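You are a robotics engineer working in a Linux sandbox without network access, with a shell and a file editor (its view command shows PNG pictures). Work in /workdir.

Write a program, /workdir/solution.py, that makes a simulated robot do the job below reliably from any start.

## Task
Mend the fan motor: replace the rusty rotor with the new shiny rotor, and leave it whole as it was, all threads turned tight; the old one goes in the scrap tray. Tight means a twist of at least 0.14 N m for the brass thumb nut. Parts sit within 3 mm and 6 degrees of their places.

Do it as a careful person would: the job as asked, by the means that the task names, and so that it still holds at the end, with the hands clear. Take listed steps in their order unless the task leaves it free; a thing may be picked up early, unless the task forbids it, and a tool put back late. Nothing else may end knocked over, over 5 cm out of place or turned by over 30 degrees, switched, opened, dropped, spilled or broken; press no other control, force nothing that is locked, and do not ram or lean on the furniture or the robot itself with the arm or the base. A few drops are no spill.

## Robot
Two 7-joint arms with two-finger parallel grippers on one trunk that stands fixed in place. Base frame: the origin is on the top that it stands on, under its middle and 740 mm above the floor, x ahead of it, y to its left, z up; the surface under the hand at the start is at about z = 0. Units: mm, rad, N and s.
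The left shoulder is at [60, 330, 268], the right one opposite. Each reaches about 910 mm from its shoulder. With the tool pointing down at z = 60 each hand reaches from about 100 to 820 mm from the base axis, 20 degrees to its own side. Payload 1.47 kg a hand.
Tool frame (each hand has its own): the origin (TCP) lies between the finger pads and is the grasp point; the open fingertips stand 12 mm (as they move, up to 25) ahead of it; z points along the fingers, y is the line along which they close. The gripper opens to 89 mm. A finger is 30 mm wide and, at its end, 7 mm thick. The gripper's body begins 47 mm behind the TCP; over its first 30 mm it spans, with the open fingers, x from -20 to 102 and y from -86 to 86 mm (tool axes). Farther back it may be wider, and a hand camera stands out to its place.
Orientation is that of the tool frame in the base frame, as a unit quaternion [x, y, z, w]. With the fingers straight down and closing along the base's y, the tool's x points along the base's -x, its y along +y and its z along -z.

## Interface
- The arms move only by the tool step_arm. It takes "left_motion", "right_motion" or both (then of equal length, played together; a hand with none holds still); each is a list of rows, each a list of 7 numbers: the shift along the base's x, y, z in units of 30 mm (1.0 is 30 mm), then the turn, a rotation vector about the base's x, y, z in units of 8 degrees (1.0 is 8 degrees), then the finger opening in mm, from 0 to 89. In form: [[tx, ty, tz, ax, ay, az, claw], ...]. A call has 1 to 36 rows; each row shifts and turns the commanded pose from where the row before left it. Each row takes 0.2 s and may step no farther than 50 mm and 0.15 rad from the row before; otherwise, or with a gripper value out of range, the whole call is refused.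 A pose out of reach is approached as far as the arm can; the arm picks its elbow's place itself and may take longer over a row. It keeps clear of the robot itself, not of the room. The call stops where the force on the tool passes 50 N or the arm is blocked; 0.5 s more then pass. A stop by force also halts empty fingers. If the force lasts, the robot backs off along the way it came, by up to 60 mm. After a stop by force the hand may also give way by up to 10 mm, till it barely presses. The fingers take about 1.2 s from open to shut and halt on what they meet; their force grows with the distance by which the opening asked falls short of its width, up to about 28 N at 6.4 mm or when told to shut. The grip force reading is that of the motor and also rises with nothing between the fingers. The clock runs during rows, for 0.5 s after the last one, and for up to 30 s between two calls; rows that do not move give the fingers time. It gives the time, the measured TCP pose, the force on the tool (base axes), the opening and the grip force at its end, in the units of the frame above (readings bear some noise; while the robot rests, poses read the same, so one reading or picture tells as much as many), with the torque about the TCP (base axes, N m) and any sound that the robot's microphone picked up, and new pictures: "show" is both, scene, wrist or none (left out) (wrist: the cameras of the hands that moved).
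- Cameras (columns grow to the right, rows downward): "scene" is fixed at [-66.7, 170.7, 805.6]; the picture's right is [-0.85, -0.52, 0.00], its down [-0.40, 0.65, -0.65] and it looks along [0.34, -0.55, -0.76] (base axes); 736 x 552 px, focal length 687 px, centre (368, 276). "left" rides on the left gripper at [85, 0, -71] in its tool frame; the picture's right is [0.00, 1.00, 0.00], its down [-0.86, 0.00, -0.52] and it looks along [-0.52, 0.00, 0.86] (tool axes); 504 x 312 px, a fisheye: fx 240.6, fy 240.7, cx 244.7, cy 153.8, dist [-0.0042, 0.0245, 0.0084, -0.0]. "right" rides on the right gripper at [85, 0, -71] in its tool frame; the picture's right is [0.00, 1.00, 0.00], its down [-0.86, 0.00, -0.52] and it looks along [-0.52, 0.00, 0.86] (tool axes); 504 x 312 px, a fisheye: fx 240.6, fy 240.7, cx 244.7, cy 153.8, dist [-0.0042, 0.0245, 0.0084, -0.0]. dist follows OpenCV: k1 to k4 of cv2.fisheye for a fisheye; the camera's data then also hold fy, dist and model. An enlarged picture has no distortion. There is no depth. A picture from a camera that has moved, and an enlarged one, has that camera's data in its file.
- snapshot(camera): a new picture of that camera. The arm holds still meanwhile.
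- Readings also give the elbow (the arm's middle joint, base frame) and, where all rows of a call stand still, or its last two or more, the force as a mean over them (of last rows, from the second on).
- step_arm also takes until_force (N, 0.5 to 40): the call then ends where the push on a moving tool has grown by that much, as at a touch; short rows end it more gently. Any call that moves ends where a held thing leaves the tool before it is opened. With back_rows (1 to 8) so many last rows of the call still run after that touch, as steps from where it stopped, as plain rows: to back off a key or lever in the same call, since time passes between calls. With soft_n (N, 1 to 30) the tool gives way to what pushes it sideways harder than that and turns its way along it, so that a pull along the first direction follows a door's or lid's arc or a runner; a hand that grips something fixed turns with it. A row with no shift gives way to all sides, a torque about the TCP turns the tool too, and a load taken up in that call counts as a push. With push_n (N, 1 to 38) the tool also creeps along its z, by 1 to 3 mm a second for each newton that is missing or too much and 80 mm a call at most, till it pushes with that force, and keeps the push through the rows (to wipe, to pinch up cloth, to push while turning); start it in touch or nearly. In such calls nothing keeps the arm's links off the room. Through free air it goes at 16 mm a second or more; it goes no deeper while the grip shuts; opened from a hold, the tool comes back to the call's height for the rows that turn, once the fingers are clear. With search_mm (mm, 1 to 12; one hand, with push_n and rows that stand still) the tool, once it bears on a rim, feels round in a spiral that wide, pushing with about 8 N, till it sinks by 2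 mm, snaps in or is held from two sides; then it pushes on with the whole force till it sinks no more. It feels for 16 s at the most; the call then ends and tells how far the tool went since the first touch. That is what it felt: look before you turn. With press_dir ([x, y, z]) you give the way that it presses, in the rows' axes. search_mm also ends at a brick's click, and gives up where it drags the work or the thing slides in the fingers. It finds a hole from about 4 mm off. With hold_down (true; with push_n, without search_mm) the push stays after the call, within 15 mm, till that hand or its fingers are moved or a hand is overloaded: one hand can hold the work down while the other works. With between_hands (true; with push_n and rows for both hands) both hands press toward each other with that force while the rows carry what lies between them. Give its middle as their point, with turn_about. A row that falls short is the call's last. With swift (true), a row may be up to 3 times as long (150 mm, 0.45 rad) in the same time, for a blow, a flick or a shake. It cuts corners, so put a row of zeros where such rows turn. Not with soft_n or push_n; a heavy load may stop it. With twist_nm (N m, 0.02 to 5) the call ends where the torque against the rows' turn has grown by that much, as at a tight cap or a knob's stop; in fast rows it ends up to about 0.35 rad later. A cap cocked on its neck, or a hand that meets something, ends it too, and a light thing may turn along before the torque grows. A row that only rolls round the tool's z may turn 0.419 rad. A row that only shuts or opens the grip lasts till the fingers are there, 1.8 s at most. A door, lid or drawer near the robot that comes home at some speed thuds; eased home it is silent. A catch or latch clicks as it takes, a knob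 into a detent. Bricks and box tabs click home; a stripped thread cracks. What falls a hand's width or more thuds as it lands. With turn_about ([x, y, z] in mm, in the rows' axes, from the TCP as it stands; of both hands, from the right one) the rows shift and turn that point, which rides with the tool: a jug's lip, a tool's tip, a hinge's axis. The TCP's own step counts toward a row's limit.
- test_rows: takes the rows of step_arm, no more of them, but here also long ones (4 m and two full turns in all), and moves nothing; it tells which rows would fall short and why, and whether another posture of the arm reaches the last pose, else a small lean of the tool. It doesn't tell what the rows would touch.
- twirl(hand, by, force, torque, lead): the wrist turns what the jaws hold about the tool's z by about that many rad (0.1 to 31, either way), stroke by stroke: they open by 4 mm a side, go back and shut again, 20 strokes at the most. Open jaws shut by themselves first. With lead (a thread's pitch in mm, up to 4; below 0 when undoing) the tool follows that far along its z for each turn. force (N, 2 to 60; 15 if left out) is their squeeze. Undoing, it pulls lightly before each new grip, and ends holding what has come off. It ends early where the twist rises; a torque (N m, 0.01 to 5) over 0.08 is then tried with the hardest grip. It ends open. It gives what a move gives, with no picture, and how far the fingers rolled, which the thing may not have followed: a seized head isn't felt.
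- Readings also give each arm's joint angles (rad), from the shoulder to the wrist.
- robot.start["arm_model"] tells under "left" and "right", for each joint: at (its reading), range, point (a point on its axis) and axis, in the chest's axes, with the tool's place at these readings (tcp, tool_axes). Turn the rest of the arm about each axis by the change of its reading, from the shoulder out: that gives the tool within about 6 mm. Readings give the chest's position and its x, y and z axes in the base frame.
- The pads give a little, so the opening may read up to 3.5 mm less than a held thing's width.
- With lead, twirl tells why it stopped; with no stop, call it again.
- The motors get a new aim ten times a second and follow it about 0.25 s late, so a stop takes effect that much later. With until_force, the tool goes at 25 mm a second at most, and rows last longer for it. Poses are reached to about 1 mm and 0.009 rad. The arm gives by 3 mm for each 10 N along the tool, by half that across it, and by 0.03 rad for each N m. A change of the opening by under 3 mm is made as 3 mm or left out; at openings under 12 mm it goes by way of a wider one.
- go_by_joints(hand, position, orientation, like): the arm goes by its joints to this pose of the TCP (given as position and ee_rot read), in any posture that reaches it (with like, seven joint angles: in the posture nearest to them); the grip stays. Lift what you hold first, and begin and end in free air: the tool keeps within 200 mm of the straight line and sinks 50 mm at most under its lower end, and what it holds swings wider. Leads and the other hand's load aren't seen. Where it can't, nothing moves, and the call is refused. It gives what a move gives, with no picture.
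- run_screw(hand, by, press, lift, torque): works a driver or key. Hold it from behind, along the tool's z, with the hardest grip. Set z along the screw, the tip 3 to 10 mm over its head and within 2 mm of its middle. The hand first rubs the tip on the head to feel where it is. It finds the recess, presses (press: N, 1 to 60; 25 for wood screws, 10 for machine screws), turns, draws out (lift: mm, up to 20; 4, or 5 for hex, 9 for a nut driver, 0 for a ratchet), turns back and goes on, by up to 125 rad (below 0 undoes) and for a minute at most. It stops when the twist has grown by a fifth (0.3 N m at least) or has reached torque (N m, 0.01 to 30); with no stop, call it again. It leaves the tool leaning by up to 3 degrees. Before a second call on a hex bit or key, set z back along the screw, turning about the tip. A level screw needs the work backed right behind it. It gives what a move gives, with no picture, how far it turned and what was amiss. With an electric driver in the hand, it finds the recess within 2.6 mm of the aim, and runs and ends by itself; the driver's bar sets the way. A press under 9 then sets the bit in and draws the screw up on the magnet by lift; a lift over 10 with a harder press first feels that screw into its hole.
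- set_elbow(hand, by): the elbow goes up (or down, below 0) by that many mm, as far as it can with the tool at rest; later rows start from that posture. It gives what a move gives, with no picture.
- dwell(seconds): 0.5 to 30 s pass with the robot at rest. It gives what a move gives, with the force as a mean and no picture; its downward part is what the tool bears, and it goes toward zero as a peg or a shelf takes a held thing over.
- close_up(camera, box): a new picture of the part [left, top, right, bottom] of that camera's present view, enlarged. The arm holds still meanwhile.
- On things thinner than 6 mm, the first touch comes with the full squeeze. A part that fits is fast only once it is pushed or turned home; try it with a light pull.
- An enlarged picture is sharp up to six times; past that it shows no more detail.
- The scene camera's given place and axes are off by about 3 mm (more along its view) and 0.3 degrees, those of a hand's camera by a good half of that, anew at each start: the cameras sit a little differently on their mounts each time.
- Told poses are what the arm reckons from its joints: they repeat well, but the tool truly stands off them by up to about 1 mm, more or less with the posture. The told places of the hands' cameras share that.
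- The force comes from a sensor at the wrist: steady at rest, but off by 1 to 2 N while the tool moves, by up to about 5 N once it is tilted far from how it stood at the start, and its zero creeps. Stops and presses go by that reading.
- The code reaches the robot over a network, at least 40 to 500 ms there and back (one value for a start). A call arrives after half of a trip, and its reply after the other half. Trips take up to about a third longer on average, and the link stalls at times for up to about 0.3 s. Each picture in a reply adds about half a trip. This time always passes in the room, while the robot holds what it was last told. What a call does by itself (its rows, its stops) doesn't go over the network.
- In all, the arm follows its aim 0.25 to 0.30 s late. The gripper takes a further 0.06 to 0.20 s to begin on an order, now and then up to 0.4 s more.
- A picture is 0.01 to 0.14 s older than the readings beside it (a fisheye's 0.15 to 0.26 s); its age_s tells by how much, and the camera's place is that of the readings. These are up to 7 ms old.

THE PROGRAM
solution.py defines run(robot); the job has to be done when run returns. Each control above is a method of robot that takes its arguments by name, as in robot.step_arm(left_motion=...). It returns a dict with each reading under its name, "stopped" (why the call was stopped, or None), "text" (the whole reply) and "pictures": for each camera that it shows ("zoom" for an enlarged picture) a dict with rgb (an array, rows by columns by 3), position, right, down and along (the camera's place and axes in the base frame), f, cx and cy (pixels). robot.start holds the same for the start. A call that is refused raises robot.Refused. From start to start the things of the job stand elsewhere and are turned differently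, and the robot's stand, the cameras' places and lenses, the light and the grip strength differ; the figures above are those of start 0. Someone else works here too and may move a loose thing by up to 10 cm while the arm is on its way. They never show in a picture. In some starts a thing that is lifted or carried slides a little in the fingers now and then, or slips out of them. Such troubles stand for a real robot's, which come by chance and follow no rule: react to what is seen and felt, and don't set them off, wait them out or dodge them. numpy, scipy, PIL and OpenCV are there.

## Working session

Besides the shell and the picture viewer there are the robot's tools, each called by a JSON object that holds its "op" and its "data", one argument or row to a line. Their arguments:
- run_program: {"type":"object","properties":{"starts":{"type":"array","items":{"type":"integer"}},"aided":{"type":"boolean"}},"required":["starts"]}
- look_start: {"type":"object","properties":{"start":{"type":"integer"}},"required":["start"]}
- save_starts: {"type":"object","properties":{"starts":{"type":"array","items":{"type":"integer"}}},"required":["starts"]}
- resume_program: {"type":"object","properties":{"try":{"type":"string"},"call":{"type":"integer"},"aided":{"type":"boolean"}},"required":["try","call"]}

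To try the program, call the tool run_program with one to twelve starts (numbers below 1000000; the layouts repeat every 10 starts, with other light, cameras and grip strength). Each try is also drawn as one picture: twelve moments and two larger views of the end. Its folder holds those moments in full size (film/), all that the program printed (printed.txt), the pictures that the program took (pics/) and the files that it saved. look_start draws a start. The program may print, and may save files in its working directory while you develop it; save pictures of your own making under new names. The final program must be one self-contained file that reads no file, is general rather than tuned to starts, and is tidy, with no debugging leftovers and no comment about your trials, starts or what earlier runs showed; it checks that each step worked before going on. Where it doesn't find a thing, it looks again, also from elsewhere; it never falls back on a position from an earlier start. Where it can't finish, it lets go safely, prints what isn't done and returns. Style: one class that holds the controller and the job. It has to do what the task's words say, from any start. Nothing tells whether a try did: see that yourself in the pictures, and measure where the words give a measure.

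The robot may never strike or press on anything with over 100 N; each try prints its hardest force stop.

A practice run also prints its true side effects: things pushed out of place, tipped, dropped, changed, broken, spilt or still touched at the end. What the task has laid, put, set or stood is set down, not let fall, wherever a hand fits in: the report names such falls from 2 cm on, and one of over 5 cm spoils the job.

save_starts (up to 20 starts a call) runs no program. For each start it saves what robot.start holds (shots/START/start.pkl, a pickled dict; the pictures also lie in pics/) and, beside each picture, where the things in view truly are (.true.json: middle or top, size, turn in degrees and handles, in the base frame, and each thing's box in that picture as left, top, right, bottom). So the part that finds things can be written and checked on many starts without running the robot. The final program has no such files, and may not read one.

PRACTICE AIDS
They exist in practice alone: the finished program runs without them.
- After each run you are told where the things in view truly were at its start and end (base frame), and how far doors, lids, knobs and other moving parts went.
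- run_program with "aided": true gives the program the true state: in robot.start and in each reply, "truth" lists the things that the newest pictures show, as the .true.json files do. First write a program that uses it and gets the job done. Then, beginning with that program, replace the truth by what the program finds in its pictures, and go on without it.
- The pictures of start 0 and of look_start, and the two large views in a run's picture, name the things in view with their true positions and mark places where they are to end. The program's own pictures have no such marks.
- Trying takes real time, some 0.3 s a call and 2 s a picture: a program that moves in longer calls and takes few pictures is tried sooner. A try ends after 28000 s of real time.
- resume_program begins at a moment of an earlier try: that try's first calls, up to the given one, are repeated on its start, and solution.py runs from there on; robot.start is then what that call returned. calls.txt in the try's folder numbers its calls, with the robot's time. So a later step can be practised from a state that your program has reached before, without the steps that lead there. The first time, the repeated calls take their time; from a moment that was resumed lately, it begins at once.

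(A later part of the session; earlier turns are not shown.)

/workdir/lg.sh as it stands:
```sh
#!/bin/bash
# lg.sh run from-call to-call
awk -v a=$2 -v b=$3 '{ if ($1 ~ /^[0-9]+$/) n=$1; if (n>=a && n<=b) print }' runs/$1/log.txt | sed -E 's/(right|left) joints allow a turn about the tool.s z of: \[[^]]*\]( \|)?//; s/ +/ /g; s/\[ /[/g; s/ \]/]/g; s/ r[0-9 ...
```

```bash
cd /workdir; ./lg.sh 012_start30 60 210 'test|close_up' 200
```

```text
 60 step7 t118.8 [204.5 -336.9 180.2] yaw-142.6/tilt0.0 F [-0.1 0. -0.1] T [-0.01 -0.01 0.01] op 32.0 0.0 q3 0.45 
== close_on second nut
 61 step1 t119.7 [205.3 -336.2 180.] yaw-142.3/tilt0.1 F [0. 0. -0.2] T [0. -0.01 0.] op 32.0 0.0 q3 0.45 
 62 step1 t121.9 [206.6 -335.8 142.6] yaw-142.3/tilt0.1 F [0.2 0.1 0.] T [-0.02 0.03 0.] op 32.0 0.1 q3 0.54 {'until_force': 4} 
 63 step1 t122.8 [205.8 -336.1 143.8] yaw-142.8/tilt0.1 F [0. 0.2 -0.4] T [-0.04 0.01 0.] op 32.0 0.0 q3 0.53 
 64 step1 t123.7 [206.7 -335.5 143.] yaw-142.3/tilt0.4 F [-0.2 0.2 -0.2] T [-0.04 -0.03 0.01] op 32.0 0.1 q3 0.54 
 65 step1 t124.6 [205.5 -336.3 142.8] yaw-142.8/tilt0.1 F [-0.1 0.2 -0.1] T [-0.04 -0.03 0.01] op 32.0 0.0 q3 0.53 
 66 step2 t126.2 [205.3 -335.9 142.8] yaw-142.8/tilt0.3 F [-1.3 2.2 0.2] T [-0.01 0.01 0.13] op 21.6 28.1 q3 0.53 
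 T brass thumb nut (192,46,18,-110,0) (206,-336,123,-92,0)
 -> close_on => True
 67 step15 t129.9 [205.2 -336.4 143.2] yaw137.4/tilt0.1 F [-5.1 -2.7 -1.2] T [-0.02 -0.06 -0.01] op 21.6 27.7 q3 -0.58 
 T brass thumb nut (192,46,18,-110,0) (206,-336,123,-174,0)
 68 step5 t131.1 [205.2 -336.4 143.1] yaw137.5/tilt0.1 F [-0.7 0.1 0.3] T [-0.09 -0.04 0.02] op 21.6 27.9 q3 -0.58 {'until_force': 5} stopped in row 2 (right hand): the force on the tool changed by as
 69 step1 t131.9 [205.3 -336.4 143.1] yaw137.4/tilt0.3 F [-3.8 -2.1 0.3] T [0.03 -0.16 -0.01] op 21.6 28.0 q3 -0.58 
 T brass thumb nut (192,46,18,-110,0) (206,-336,123,-175,0)
 70 step14 t136.2 [206.5 -336.2 142.1] yaw-142.9/tilt0.5 F [0. 0.3 -0.3] T [-0.04 -0.01 0.] op 30.4 0.1 q3 0.54 
 71 step15 t140.3 [205.8 -337.1 142.6] yaw137.7/tilt0.1 F [-3.9 -2. -1.6] T [0. -0.03 -0.01] op 22.0 28.6 q3 -0.59 
 T fan motor body (207,-288,63,-92,0)
 T motor end cover (207,-288,111,-92,0)
 T brass thumb nut (192,46,18,-110,0) (206,-336,124,105,0)
 T rusty rotor (207,-288,103,-92,0)
 72 step5 t141.4 [205.8 -337.1 142.6] yaw137.5/tilt0.1 F [-0.9 -0.3 -0.2] T [0.06 -0.1 -0.02] op 22.0 27.7 q3 -0.59 {'until_force': 5} stopped in row 2 (right hand): the force on the tool changed by a
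 73 step1 t142.3 [205.9 -337.1 142.6] yaw137.5/tilt0.3 F [-3.4 -2. 0.6] T [0.05 -0.1 0.01] op 22.0 27.7 q3 -0.59 
 74 step14 t146.6 [206.5 -336.5 141.7] yaw-143.1/tilt0.4 F [0. -0.2 -0.1] T [0.03 -0.01 0.] op 29.5 0.1 q3 0.54 
 75 step15 t151.0 [206. -337.2 142.4] yaw137.5/tilt0.4 F [-3.8 -1.6 -0.8] T [-0.04 0. -0.02] op 21.6 27.9 q3 -0.59 
 T fan motor body (207,-289,63,-92,0)
 T motor end cover (207,-289,111,-92,0)
 T brass thumb nut (192,46,18,-110,0) (206,-337,124,26,0)
 T rusty rotor (207,-289,103,-92,0)
 76 step5 t152.0 [206. -337.3 142.4] yaw137.5/tilt0.4 F [-0.4 0.4 0.1] T [0.01 -0.12 -0.01] op 21.6 28.2 q3 -0.60 {'until_force': 5} stopped in row 2 (right hand): the force on the tool changed by as 
 77 step1 t152.9 [205.9 -337.2 142.4] yaw136.9/tilt0.1 F [-1.3 -4.3 0.2] T [-0.15 0.1 0.02] op 21.6 27.6 q3 -0.59 
 78 step14 t157.2 [206.5 -336.1 141.5] yaw-142.9/tilt0.1 F [-0.2 0.1 -0.5] T [-0.01 -0.03 0.] op 30.4 0.0 q3 0.53 
 79 step15 t161.5 [205.9 -337.1 141.8] yaw137.3/tilt0.2 F [-3.2 -1. -1.1] T [-0.06 0.04 0.01] op 21.2 28.1 q3 -0.59 
 T brass thumb nut (192,46,18,-110,0) (206,-337,125,-55,0)
 80 step5 t162.6 [205.9 -337.1 141.8] yaw137.5/tilt0.2 F [-0.9 0.3 -0.4] T [-0.03 0. 0.02] op 21.2 27.9 q3 -0.59 {'until_force': 5} stopped in row 2 (right hand): the force on the tool changed by as m
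 81 step1 t163.4 [205.9 -337.1 141.8] yaw137.4/tilt0.3 F [-3.9 -2. 0.4] T [0.04 -0.09 -0.01] op 21.2 27.7 q3 -0.59 
 82 step14 t167.6 [206.6 -336.4 141.2] yaw-142.9/tilt0.2 F [-0.1 0.2 -0.2] T [-0.05 -0.01 0.] op 30.4 0.1 q3 0.53 
 83 step15 t171.8 [206. -337.3 141.7] yaw137.1/tilt0.1 F [-1.6 -4.2 -2.5] T [-0.05 -0.11 0.] op 21.6 28.4 q3 -0.59 
 T brass thumb nut (192,46,18,-110,0) (206,-337,126,-136,0)
 84 step14 t176.1 [206.6 -336.3 141.4] yaw-143.0/tilt0.2 F [-0.4 -0.1 -0.5] T [0.01 -0.06 0.] op 30.4 0.2 q3 0.53 
 85 step15 t180.2 [206.1 -337.2 142.] yaw137.2/tilt0.2 F [-0.5 -4.5 -4.7] T [-0.03 -0.02 -0.02] op 21.6 28.0 q3 -0.59 
 T brass thumb nut (192,46,18,-110,0) (206,-337,126,144,0)
 86 step14 t184.6 [206.5 -336.2 142.1] yaw-142.9/tilt0.4 F [-0.4 -0.1 0.] T [0.01 -0.05 0.] op 30.4 0.1 q3 0.53 
 T brass thumb nut (192,46,18,-110,0) (206,-337,126,145,0)
 87 step15 t188.7 [206. -337.5 142.9] yaw137.5/tilt0.3 F [-2.1 -4.9 -4.8] T [-0.09 -0.14 -0.02] op 21.2 27.2 q3 -0.59 
 T brass thumb nut (192,46,18,-110,0) (206,-337,127,64,0)
 88 step14 t193.0 [206.4 -336.2 143.5] yaw-142.8/tilt0.2 F [-0.3 0.2 0.3] T [-0.04 -0.03 -0.01] op 30.1 0.1 q3 0.53 
 89 step15 t197.6 [206.1 -336.9 145.4] yaw137.4/tilt0.1 F [-0.9 -2.9 -0.5] T [-0.11 -0.01 -0.01] op 21.6 27.7 q3 -0.58 
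 T brass thumb nut (192,46,18,-110,0) (206,-336,129,-16,0)
 90 step5 t199.3 [206. -336.4 159.] yaw137.3/tilt0.0 F [-0.3 0.2 -0.3] T [-0.04 -0.05 0.] op 21.6 28.0 q3 -0.55 {'until_force': 5} 
 T brass thumb nut (192,46,18,-110,0) (206,-336,143,-16,0)
== put_aside
== visit_rest
 91 step4 t200.7 [206.1 -335.8 280.7] yaw137.3/tilt0.1 F [-0.1 0.1 -0.4] T [-0.03 -0.02 -0.02] op 21.6 27.8 q3 -0.34 
 T brass thumb nut (192,46,18,-110,0) (206,-335,264,-16,0)
 92 go_b t203.7 [215.1 -34.7 279.8] yaw62.4/tilt0.2 F [0.1 0.1 -0.2] T [-0.02 0.01 -0.01] op 21.6 27.9 q3 0.00 
 T brass thumb nut (192,46,18,-110,0) (216,-34,263,-91,0)
 T brass thumb nut (192,46,18,-110,0) (216,-34,264,-91,0)
 -> fit arr36 [215.36 -35.21 0.] yaw2.5/tilt0.0 => ([215.15 -34.95 0.] yaw2.4/tilt0.0 0.92)
 94 go_b t204.9 [231.4 -2.1 279.7] yaw62.4/tilt0.2 F [-0.1 0.3 -0.4] T [-0.06 -0.01 -0.01] op 21.6 28.1 q3 0.01 
 T brass thumb nut (192,46,18,-110,0) (232,-1,264,-91,0)
 95 step2 t206.0 [231.1 -2.3 280.4] yaw32.3/tilt0.2 F [-0.2 0.1 -0.5] T [-0.03 -0.04 -0.01] op 21.6 28.5 q3 0.09 
 T brass thumb nut (192,46,18,-110,0) (232,-2,264,-121,0)
 96 step7 t208.1 [231.3 -2.8 52.2] yaw32.5/tilt0.2 F [-0.2 0. -0.4] T [-0.02 -0.02 0.] op 21.6 27.9 q3 0.14 
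 T brass thumb nut (192,46,18,-110,0) (232,-2,36,-121,1)
 97 step7 t210.5 [231.4 -2.7 35.] yaw32.5/tilt0.2 F [-0.1 0. 0.4] T [0.01 0. 0.] op 21.6 28.0 q3 0.14 {'until_force': 2.5} stopped in row 7 (right hand): the force on the tool changed by as much as wa
 T shiny rotor (272,-86,74,-88,0)
 T brass thumb nut (192,46,17,-110,0) (232,-2,19,-121,1)
== release
 98 step2 t212.0 [231.3 -2.7 34.9] yaw32.5/tilt0.2 F [-0.2 0. 0.1] T [0. -0.02 0.] op 31.7 0.2 q3 0.14 
 T shiny rotor (272,-86,75,-88,0)
 T brass thumb nut (192,46,18,-110,0) (232,-2,18,-121,0)
 99 step8 t214.3 [231.2 -3. 280.] yaw32.4/tilt0.2 F [-0.2 -0.2 -0.1] T [0.02 -0.03 -0.01] op 31.7 0.0 q3 0.14 
== take_from_motor cover 60
== visit_motor
 100 go_b t216.3 [205. -289.9 279.8] yaw15.6/tilt0.3 F [0.1 0.1 -0.4] T [-0.02 0.01 0.] op 31.7 0.1 q3 0.00 
 -> fit arr42 [205.44 -289.47 0.] yaw87.9/tilt0.0 => ([204.98 -289.64 0.] yaw88.3/tilt0.0 0.74)
 102 step2 t217.6 [205.8 -289.5 200.4] yaw15.7/tilt0.2 F [-0.1 -0.3 -0.1] T [0.04 0. 0.] op 39.6 0.1 q3 0.01 
== sight cover 4
 -> search arr100 [204.98 -289.64 90.] 4 => ([207.38 -288.04 90.] yaw88.3/tilt0.0 0.67)
 -> fit arr100 [207.38 -288.04 90.] yaw88.3/tilt0.0 => ([207.32 -288.59 90.] yaw88.3/tilt0.0 0.66)
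 -> sight => True
== close_on cover
 104 step1 t218.8 [207.1 -288.8 200.2] yaw15.7/tilt0.3 F [0. 0.1 -0.1] T [-0.02 0. -0.01] op 39.6 0.0 q3 0.01 
 105 step2 t221.7 [207.3 -288.4 144.7] yaw15.7/tilt0.3 F [-0.3 0.3 -0.4] T [-0.06 -0.04 0.] op 39.6 0.1 q3 0.01 {'until_force': 4} 
 106 step1 t222.6 [207.3 -288.4 145.2] yaw15.7/tilt0.3 F [-0.1 0.2 0.] T [-0.04 -0.02 0.] op 39.6 0.0 q3 0.01 
 107 step1 t223.4 [207.3 -288.4 145.2] yaw15.7/tilt0.3 F [-0.3 0.3 0.1] T [-0.05 -0.04 0.] op 39.6 0.1 q3 0.01 
 108 step1 t224.3 [207.2 -288.4 145.2] yaw15.7/tilt0.5 F [0. 0.2 -0.1] T [-0.04 0.01 -0.01] op 39.6 0.1 q3 0.02 
 109 step2 t225.8 [207.2 -288.4 145.1] yaw15.7/tilt0.5 F [0.1 0.3 0.] T [-0.07 0.01 0.] op 23.2 27.6 q3 0.02 
 -> close_on => True
 110 step2 t228.9 [207. -288.6 205.2] yaw15.7/tilt0.5 F [0.1 0.5 -0.4] T [-0.08 0.01 -0.01] op 23.2 27.7 q3 0.02 {'until_force': 9} 
 T motor end cover (207,-289,171,-92,0)
 T rusty rotor (208,-289,103,-92,0)
== put_aside
== visit_rest
 111 step3 t230.2 [206.8 -288.5 279.8] yaw15.7/tilt0.5 F [0.1 0.4 -0.8] T [-0.07 0.01 -0.01] op 23.2 27.8 q3 0.02 
 T motor end cover (207,-289,246,-92,0)
 112 go_b t232.0 [214.5 -34. 279.5] yaw62.3/tilt0.3 F [-0.1 0.2 -0.7] T [-0.03 -0.01 0.] op 23.2 28.1 q3 0.00 
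 T motor end cover (214,-34,245,-45,0)
 T motor end cover (215,-34,246,-45,1)
 -> fit arr36 [215.15 -34.95 0.] yaw2.4/tilt0.0 => ([215.09 -33.58 0.] yaw2.4/tilt0.0 0.67)
 114 go_b t233.3 [166.9 -34.7 279.1] yaw69.9/tilt0.1 F [0.3 0.4 -0.8] T [-0.07 0.02 0.] op 23.2 27.5 q3 0.03 
 T motor end cover (167,-34,245,-38,1)
 115 step6 t235.2 [168.4 -35.3 80.5] yaw69.9/tilt0.2 F [-0.2 0. -0.4] T [-0.02 -0.02 0.] op 23.2 27.8 q3 0.07 
 T motor end cover (168,-35,46,-38,0)
 116 step7 t237.4 [166.5 -34.1 65.1] yaw70.0/tilt0.2 F [-0.3 0.6 0.4] T [-0.08 -0.02 -0.01] op 23.2 28.1 q3 0.08 {'until_force': 2.5} stopped in row 7 (right hand): the force on the tool changed by as
 T motor end cover (167,-34,31,-37,0)
== release
 117 step2 t239.1 [166.5 -34.2 65.] yaw70.2/tilt0.2 F [0.2 0.4 -0.1] T [-0.06 0.03 -0.02] op 39.6 0.0 q3 0.08 
 118 step7 t241.2 [166.4 -34.4 279.6] yaw70.0/tilt0.1 F [-0.2 0.2 0.] T [-0.05 -0.02 -0.01] op 39.6 0.1 q3 0.06 
== take_from_motor spacer 75
== visit_motor
 119 go_b t243.1 [205.5 -289.6 279.6] yaw15.7/tilt0.2 F [0.2 0.4 0.] T [-0.07 0.04 -0.01] op 39.6 0.1 q3 0.01 
 T nylon spacer (208,-289,103,-92,0)
 -> fit arr42 [204.98 -289.64 0.] yaw88.3/tilt0.0 => ([205.3 -289.46 0.] yaw88.3/tilt0.0 0.81)
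 121 step2 t244.4 [204.6 -289.5 200.3] yaw15.7/tilt0.3 F [-0.6 0. 0.2] T [-0.02 -0.07 0.] op 27.5 0.0 q3 0.01 
== sight spacer 4
 -> search arr36 [205.3 -289.46 95.] 4 => ([207.7 -288.66 95.] yaw88.3/tilt0.0 0.78)
 -> fit arr36 [207.7 -288.66 95.] yaw88.3/tilt0.0 => ([208.15 -288.4 95.] yaw88.3/tilt0.0 0.72)
 -> sight => True
== close_on spacer
 123 step1 t245.6 [208.4 -288.6 200.4] yaw15.7/tilt0.2 F [-0.1 0.3 0.] T [-0.07 -0.01 -0.01] op 27.5 0.0 q3 0.00 
 124 step2 t249.2 [208. -288.2 126.5] yaw15.7/tilt0.3 F [0. 0.1 0.3] T [-0.04 0.02 0.] op 27.5 0.0 q3 0.32 {'until_force': 4} 
 125 step1 t250.3 [208.1 -288.1 126.8] yaw15.7/tilt0.2 F [0. 0.3 0.2] T [-0.06 0.01 0.] op 27.5 0.1 q3 0.33 
 126 step1 t251.2 [208.3 -288.7 126.7] yaw15.7/tilt0.3 F [-0.1 0.2 0.4] T [-0.04 -0.01 -0.01] op 27.5 0.1 q3 0.36 
 127 step1 t252.1 [208.1 -288.9 125.4] yaw15.9/tilt0.3 F [0.1 0.3 0.3] T [-0.06 0.02 -0.01] op 27.5 0.1 q3 0.36 
 128 step2 t253.8 [208.1 -288.9 125.5] yaw15.9/tilt0.3 F [0.3 0. 0.1] T [-0.01 0.05 -0.01] op 15.1 27.7 q3 0.36 
 T nylon spacer (208,-289,103,-95,0)
 -> close_on => True
 129 step2 t257.4 [208.2 -289. 200.1] yaw15.9/tilt0.3 F [0. 0.2 0.] T [-0.05 0.01 -0.02] op 15.1 27.6 q3 0.26 {'until_force': 9} 
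 T nylon spacer (208,-289,178,-95,0)
== put_aside
== visit_rest
 130 step3 t258.7 [208.6 -288.6 280.5] yaw15.7/tilt0.3 F [0.1 0.2 0.] T [-0.06 0.01 -0.01] op 15.1 27.8 q3 0.20 
 T nylon spacer (208,-289,258,-95,0)
 131 go_b t261.2 [215.1 -33.2 279.9] yaw62.2/tilt0.1 F [0. 0.2 -0.2] T [-0.04 0. -0.01] op 15.1 27.9 q3 0.01 
 T nylon spacer (215,-34,258,-48,1)
 T nylon spacer (215,-34,258,-49,1)
 -> fit arr36 [215.09 -33.58 0.] yaw2.4/tilt0.0 => ([215.18 -35.08 0.] yaw2.5/tilt0.0 0.89)
 133 go_b t262.8 [134.6 -114.8 279.9] yaw70.4/tilt0.2 F [0.1 0.2 -0.3] T [-0.04 0.03 -0.01] op 15.1 28.7 q3 0.03 
 T nylon spacer (135,-115,257,-40,1)
 134 step7 t264.9 [135.8 -114.5 56.7] yaw71.0/tilt0.2 F [0.2 0.2 0.1] T [-0.05 0.03 0.] op 15.1 27.8 q3 0.04 
 T nylon spacer (136,-115,34,-40,1)
 135 step7 t267.1 [135.4 -114.7 40.4] yaw71.0/tilt0.2 F [0.2 0.2 0.8] T [-0.05 0.01 0.] op 15.1 28.0 q3 0.05 {'until_force': 2.5} stopped in row 7 (right hand): the force on the tool changed by as muc
 T nylon spacer (135,-115,18,-40,0)
== release
 136 step2 t268.6 [135.4 -114.7 40.4] yaw71.0/tilt0.2 F [0.3 0.4 0.1] T [-0.08 0.05 -0.01] op 27.5 0.0 q3 0.05 
 137 step7 t270.7 [135.3 -115.4 279.7] yaw71.0/tilt0.1 F [0.5 0.1 -0.2] T [-0.03 0.08 -0.02] op 27.5 0.1 q3 0.03 
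== take_from_motor rusty rotor 60
== visit_motor
 138 go_b t272.6 [205.3 -290. 280.] yaw15.7/tilt0.1 F [0.1 0.4 0.] T [-0.07 0.03 -0.01] op 27.5 0.0 q3 0.00 
 -> fit arr42 [205.3 -289.46 0.] yaw88.3/tilt0.0 => ([205.55 -288.27 0.] yaw88.3/tilt0.0 0.83)
 140 step2 t274.0 [208.4 -286.6 200.] yaw15.7/tilt0.2 F [0.3 0.3 0.2] T [-0.05 0.06 -0.01] op 27.5 0.1 q3 0.01 
== close_on rusty rotor
 141 step1 t274.9 [208.5 -286.6 199.8] yaw15.7/tilt0.1 F [0.4 0.1 0.1] T [-0.03 0.07 -0.01] op 27.5 0.0 q3 0.01 
 142 step1 t277.4 [208.5 -287.8 155.3] yaw15.7/tilt0.2 F [0.2 0.3 0.] T [-0.06 0.04 -0.01] op 27.5 0.1 q3 0.01 {'until_force': 4} 
 143 step1 t278.2 [208.4 -287.7 155.2] yaw15.7/tilt0.4 F [0.3 0.1 -0.1] T [-0.02 0.05 -0.01] op 27.5 0.1 q3 0.02 
 144 step1 t279.2 [207.7 -286.6 155.1] yaw15.6/tilt0.1 F [0.5 0.3 0.4] T [-0.05 0.09 -0.01] op 27.5 0.2 q3 0.01 
 145 step1 t280.1 [209.2 -287. 154.] yaw15.6/tilt0.1 F [0.2 0.2 0.1] T [-0.05 0.04 -0.01] op 27.5 0.0 q3 0.01 
 146 step2 t281.7 [209.3 -287.3 155.3] yaw15.6/tilt0.0 F [0.5 -0.7 0.3] T [-0.12 0.01 -0.01] op 7.6 28.0 q3 0.01 
 T rusty rotor (208,-288,103,-92,1)
 -> close_on => True
 147 step2 t284.8 [208.7 -287.2 214.6] yaw15.6/tilt0.2 F [0.2 0.3 -2.9] T [-0.05 0.02 -0.02] op 7.6 28.2 q3 0.01 {'until_force': 9} 
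 T rusty rotor (207,-288,162,-92,0)
== scrap
 148 step2 t285.9 [208.9 -287. 280.5] yaw15.6/tilt0.1 F [0.2 0.4 -2.9] T [-0.07 0.04 -0.02] op 7.6 28.8 q3 0.01 
 T rusty rotor (207,-287,228,-92,0)
 149 go_b t288.2 [225.5 -567.6 280.1] yaw-55.2/tilt0.2 F [0.4 0.5 -3.] T [-0.07 0.08 -0.02] op 7.6 28.1 q3 -0.02 
 T rusty rotor (225,-566,227,-163,1)
 T rusty rotor (225,-567,227,-163,1)
 -> fit arr28 [226.09 -567.5 0.] yaw70.8/tilt0.0 => ([229.42 -562.35 0.] yaw71.1/tilt0.0 0.54)
 T rusty rotor (225,-567,227,-162,1)
 152 step3 t290.0 [226.3 -567.6 280.2] yaw-108.8/tilt0.2 F [0.6 0.3 -3.] T [-0.06 0.1 -0.01] op 7.6 28.3 q3 0.16 
 T rusty rotor (227,-566,228,144,1)
 153 step5 t291.7 [222.2 -581.8 199.7] yaw-108.9/tilt19.5 F [0.3 1.8 -2.9] T [-0.2 0.05 -0.01] op 7.6 28.0 q3 0.36 
 T rusty rotor (217,-597,150,145,20)
 154 step3 t293.0 [222.6 -582. 127.9] yaw-109.0/tilt20.1 F [0.4 2.2 -3.2] T [-0.25 0.06 0.] op 7.6 28.3 q3 0.46 
 T rusty rotor (218,-597,78,145,20)
 155 step9 t295.1 [223.4 -582.3 113.7] yaw-109.0/tilt20.1 F [0.2 2. -2.6] T [-0.22 0.05 -0.01] op 7.6 27.5 q3 0.48 {'until_force': 1.5} stopped in row 8 (right hand): the force on the tool changed by 
 T rusty rotor (218,-598,64,145,20)
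 156 step15 t300.0 [246.8 -510.5 49.] yaw-108.9/tilt20.7 F [0.7 2.2 2.6] T [-0.45 0.15 -0.01] op 7.6 27.5 q3 0.70 {'until_force': 12} 
 T rusty rotor (235,-545,27,161,88)
== release
 157 step2 t301.5 [246.8 -510.8 48.] yaw-108.9/tilt20.0 F [0.5 2. -0.1] T [-0.28 0.09 -0.01] op 26.5 0.0 q3 0.69 
 T rusty rotor (236,-544,26,161,90)
 158 step7 t303.6 [246.6 -510.8 200.3] yaw-109.0/tilt20.3 F [0.3 1.9 0.1] T [-0.26 0.05 0.] op 26.5 0.0 q3 0.37 
 159 step3 t305.6 [230.5 -561.1 279.8] yaw-109.2/tilt0.3 F [0.1 -0.1 0.1] T [0. 0.02 -0.02] op 26.5 0.0 q3 0.01 
 160 step3 t307.7 [229.7 -562.9 279.7] yaw-53.6/tilt0.3 F [0.2 0.3 0.1] T [-0.05 0.03 -0.02] op 26.5 0.1 q3 -0.18 
 -> search arr22 [229.42 -562.35 0.] 80 => ([225.42 -564.35 0.] yaw60.0/tilt0.0 0.57)
== pick_up shiny rotor 25
 162 go_b t310.8 [272.1 -87.2 280.] yaw49.0/tilt0.1 F [0.2 0. 0.2] T [-0.01 0.04 -0.02] op 26.5 0.0 q3 0.01 
== sight shiny rotor 12
 -> search arr40 [272.57 -87.11 12.] 12 => ([271.77 -87.11 12.] yaw0.0/tilt0.0 0.92)
 -> fit arr40 [271.77 -87.11 12.] yaw0.0/tilt0.0 => ([272.16 -86.64 12.] yaw0.0/tilt0.0 0.70)
 -> sight => True
 164 step2 t312.1 [272.5 -86.3 204.7] yaw48.9/tilt0.3 F [0.3 -0.1 0.2] T [0. 0.05 -0.01] op 26.5 0.0 q3 0.02 
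 165 step1 t313.1 [271.9 -86.7 176.8] yaw48.9/tilt0.1 F [0.2 -0.2 0.] T [0.01 0.04 -0.01] op 26.5 0.1 q3 0.02 
== sight shiny rotor 5
 -> search arr40 [272.16 -86.64 12.] 5 => ([272.96 -85.84 12.] yaw0.0/tilt0.0 0.92)
 -> fit arr40 [272.96 -85.84 12.] yaw0.0/tilt0.0 => ([273.08 -85.71 12.] yaw0.0/tilt0.0 0.78)
 -> sight => True
== close_on shiny rotor
 167 step1 t314.5 [273.6 -86.1 177.4] yaw48.9/tilt0.1 F [0.1 0.2 -0.4] T [-0.04 0.02 -0.02] op 26.5 0.0 q3 0.02 
 168 step2 t317.2 [272.6 -85.9 127.2] yaw48.9/tilt0.1 F [0.1 0.2 0.2] T [-0.05 0.03 -0.01] op 26.5 0.1 q3 0.03 {'until_force': 4} 
 169 step1 t318.1 [273.4 -85.2 127.2] yaw48.9/tilt0.1 F [0.2 0.2 0.] T [-0.05 0.04 -0.01] op 26.5 0.1 q3 0.03 
 170 step1 t319.0 [273.3 -85. 126.1] yaw48.9/tilt0.5 F [0.3 0.2 -0.1] T [-0.05 0.05 -0.01] op 26.5 0.0 q3 0.03 
 171 step1 t319.9 [272.9 -86.4 127.2] yaw48.9/tilt0.1 F [0.1 0.2 0.2] T [-0.05 0.04 -0.01] op 26.5 0.2 q3 0.03 
 172 step2 t321.6 [272.8 -86.3 127.1] yaw48.9/tilt0.1 F [-0.3 0.7 0.2] T [-0.03 0.06 -0.02] op 7.6 28.1 q3 0.03 
 T shiny rotor (273,-87,75,-88,0)
 -> close_on => True
 173 step1 t323.3 [272.5 -86.2 152.3] yaw48.9/tilt0.1 F [0. 0.1 -2.7] T [-0.02 0. -0.01] op 7.6 28.2 q3 0.03 {'until_force': 9} 
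 T shiny rotor (272,-86,100,-88,0)
== put_in_motor shiny rotor 60
== visit_motor
 174 step4 t324.8 [272.4 -86.8 279.9] yaw48.9/tilt0.1 F [0. 0.1 -2.6] T [-0.03 0.01 -0.02] op 7.6 28.1 q3 0.01 
 T shiny rotor (273,-87,227,-88,0)
 175 go_b t326.6 [205.3 -288. 280.3] yaw15.9/tilt0.2 F [0.2 -0.1 -2.6] T [0. 0.03 -0.01] op 7.6 27.5 q3 0.00 
 T shiny rotor (205,-288,228,-121,1)
 -> fit arr42 [205.55 -288.27 0.] yaw88.3/tilt0.0 => ([205.11 -289.39 0.] yaw88.3/tilt0.0 0.76)
== check_in_hand
 -> fit arr40 [206.05 -287.31 165.2] yaw-33.1/tilt0.2 => ([206.47 -287.11 165.2] yaw-33.1/tilt0.2 0.42)
 -> check_in_hand => ([206.47 -287.11 165.2] yaw-33.1/tilt0.2 0.42)
== lower_into [207.96 -288.33 40.] yaw88.3/tilt0.0 60 15.73
 178 step1 t328.1 [207.1 -288.4 274.2] yaw16.0/tilt0.4 F [0.5 0.3 -2.3] T [-0.05 0.07 -0.01] op 7.6 27.8 q3 0.01 
 T shiny rotor (207,-289,222,-121,1)
 179 step2 t329.1 [206.8 -288.8 220.6] yaw15.5/tilt0.3 F [0.2 0. -2.3] T [-0.02 0.03 -0.01] op 7.6 28.0 q3 0.00 
 T shiny rotor (207,-289,168,-121,1)
 180 step1 t330.0 [207.8 -288.2 219.5] yaw15.5/tilt0.5 F [0.3 -0.1 -2.5] T [-0.01 0.05 -0.01] op 7.6 28.3 q3 0.00 
 T shiny rotor (207,-288,167,-121,0)
 181 step1 t330.9 [206.6 -288.8 220.7] yaw16.0/tilt0.3 F [0.2 0.4 -2.5] T [-0.07 0.03 -0.01] op 7.6 28.1 q3 0.01 
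 T shiny rotor (207,-289,168,-120,1)
 182 step17 t335.3 [207.1 -288.8 155.1] yaw16.0/tilt0.3 F [0.5 0.4 -2.3] T [-0.02 0.02 -0.01] op 7.6 28.1 q3 0.01 {'until_force': 4} stopped in row 17 (right hand): the force on the tool changed by as
 T shiny rotor (207,-289,103,-120,0)
 -> lower_into => 0.00
== release
 183 step2 t337.0 [207.1 -288.8 155.] yaw16.0/tilt0.3 F [0.3 0.3 0.3] T [-0.05 0.04 -0.01] op 25.9 0.1 q3 0.01 
 184 step3 t338.3 [207.1 -288.6 200.4] yaw16.0/tilt0.4 F [0.3 0.1 0.3] T [-0.02 0.05 -0.01] op 25.9 0.1 q3 0.01 
== sight shiny rotor 4
 -> search arr40 [208.4 -288.73 40.01] 4 => ([207.6 -287.13 40.01] yaw-32.9/tilt0.0 0.69)
 -> fit arr40 [207.6 -287.13 40.01] yaw-32.9/tilt0.0 => ([207.99 -288.31 40.01] yaw-32.9/tilt0.0 0.78)
 -> sight => True
== pick_up spacer
 186 step3 t339.8 [206.7 -289.6 279.2] yaw16.0/tilt0.4 F [0.5 0. 0.3] T [-0.02 0.07 -0.01] op 25.9 0.1 q3 0.01 
 187 go_b t341.7 [134.6 -113.8 280.1] yaw70.6/tilt0.2 F [0.2 0.2 0.1] T [-0.04 0.02 -0.02] op 25.9 0.0 q3 0.02 
== sight spacer 12
 -> search arr36 [135.47 -114.46 10.] 12 => ([134.67 -116.06 10.] yaw143.5/tilt0.0 0.96)
 -> fit arr36 [134.67 -116.06 10.] yaw143.5/tilt0.0 => ([134.47 -116.47 10.] yaw143.5/tilt0.0 0.92)
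 -> sight => True
 189 step2 t343.6 [135.1 -117.5 204.5] yaw70.6/tilt0.4 F [0.3 -0.2 0.4] T [0.02 0.05 -0.01] op 29.2 0.2 q3 0.04 
 190 step4 t345.1 [134. -116.3 66.6] yaw70.6/tilt0.1 F [0.5 -0.2 0.1] T [0.01 0.07 -0.01] op 29.2 0.1 q3 0.05 
== sight spacer 5
 -> search arr36 [134.47 -116.47 10.] 5 => ([135.27 -114.07 10.] yaw143.5/tilt0.0 0.97)
 -> fit arr36 [135.27 -114.07 10.] yaw143.5/tilt0.0 => ([134.98 -114.65 10.] yaw143.5/tilt0.0 0.83)
 -> sight => True
== close_on spacer
 192 step1 t346.2 [135.4 -114.4 66.5] yaw70.6/tilt0.4 F [0.2 0. 0.3] T [-0.01 0.02 -0.02] op 29.2 0.1 q3 0.05 
 193 step1 t347.9 [134.8 -114.3 40.9] yaw70.6/tilt0.3 F [0.2 0. 0.6] T [-0.02 0.03 -0.01] op 29.2 0.0 q3 0.05 {'until_force': 4} 
 194 step1 t348.8 [135.1 -114.4 42.2] yaw70.6/tilt0.3 F [0. 0. 0.6] T [-0.01 0. -0.02] op 29.2 0.0 q3 0.04 
 195 step1 t349.7 [135.2 -114.3 41.2] yaw70.6/tilt0.3 F [0.2 -0.1 0.4] T [-0.01 0.03 -0.02] op 29.2 0.1 q3 0.04 
 196 step1 t350.6 [135.5 -115.3 41.] yaw70.8/tilt0.2 F [0.3 -0.3 0.4] T [0.02 0.04 -0.01] op 29.2 0.0 q3 0.05 
 197 step2 t352.3 [134.9 -114.8 40.9] yaw70.8/tilt0.1 F [0.1 0. 0.5] T [-0.01 0.02 -0.01] op 15.1 27.6 q3 0.05 
 -> close_on => True
 198 step1 t353.4 [134.7 -115. 53.5] yaw70.8/tilt0.1 F [0.3 0.1 0.3] T [-0.03 0.04 -0.02] op 15.1 27.6 q3 0.05 {'until_force': 9} 
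 T nylon spacer (135,-116,31,-40,0)
== put_in_motor spacer 70
== visit_motor
 199 step7 t355.5 [135.1 -115.4 280.2] yaw70.8/tilt0.1 F [0.3 0.1 0.2] T [-0.03 0.04 -0.02] op 15.1 28.5 q3 0.03 
 T nylon spacer (135,-116,257,-40,0)
 200 go_b t357.5 [205.4 -289.8 280.2] yaw15.5/tilt0.1 F [0.6 0.1 0.4] T [-0.03 0.09 -0.02] op 15.1 28.2 q3 0.00 
 T nylon spacer (205,-290,257,-95,0)
 -> fit arr42 [205.11 -289.39 0.] yaw88.3/tilt0.0 => ([205.88 -288.17 0.] yaw88.2/tilt0.0 0.83)
== check_in_hand
 -> fit arr36 [205.66 -289.74 249.3] yaw88.2/tilt0.2 => ([205.26 -289.25 249.3] yaw88.2/tilt0.2 0.31)
 -> check_in_hand => ([205.26 -289.25 249.3] yaw88.2/tilt0.2 0.31)
== lower_into [208.74 -287.12 95.] yaw88.2/tilt0.0 70 16.08
 203 step1 t358.8 [207.9 -286.8 274.7] yaw16.1/tilt0.1 F [0.2 0. 0.4] T [-0.03 0.04 -0.02] op 15.1 28.1 q3 0.01 
 T nylon spacer (207,-287,252,-94,0)
 204 step2 t359.9 [208.8 -287.7 201.1] yaw16.1/tilt0.3 F [0.1 0.2 0.7] T [-0.05 0.02 -0.02] op 15.1 27.6 q3 0.01 
 T nylon spacer (208,-288,178,-94,0)
 205 step1 t360.8 [207.9 -286.8 200.5] yaw16.1/tilt0.4 F [0.3 0.2 0.2] T [-0.04 0.04 -0.02] op 15.1 28.1 q3 0.01 
 T nylon spacer (207,-287,178,-94,0)
 206 step1 t361.7 [209.3 -287.1 201.5] yaw16.1/tilt0.2 F [0.2 -0.1 0.2] T [-0.01 0.03 -0.02] op 15.1 27.6 q3 0.01 
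 T nylon spacer (209,-287,179,-94,0)
 207 step20 t366.6 [208.9 -287.1 125.8] yaw16.2/tilt0.5 F [0.3 -0.1 0.8] T [-0.05 0.08 -0.02] op 15.1 27.8 q3 0.33 {'until_force': 4} stopped in row 20 (right hand): the force on the tool changed by a
 T shiny rotor (208,-288,103,-121,1)
 T nylon spacer (208,-288,103,-94,1)
 -> lower_into => -0.10
== release
 208 step2 t368.1 [208.9 -287.2 125.8] yaw16.2/tilt0.3 F [0.2 0.1 0.4] T [-0.03 0.03 -0.02] op 27.5 0.0 q3 0.32 
 T shiny rotor (207,-289,103,-121,0)
 T nylon spacer (207,-288,103,-89,0)
 209 step4 t369.6 [209.1 -286.8 200.3] yaw16.2/tilt0.0 F [0.4 0.2 0.] T [-0.04 0.06 -0.02] op 27.5 0.0 q3 0.23 
== pick_up cover
 210 step3 t370.9 [208.5 -287.1 280.4] yaw16.2/tilt0.0 F [0.3 0.3 0.2] T [-0.06 0.05 -0.02] op 27.5 0.0 q3 0.18 
```

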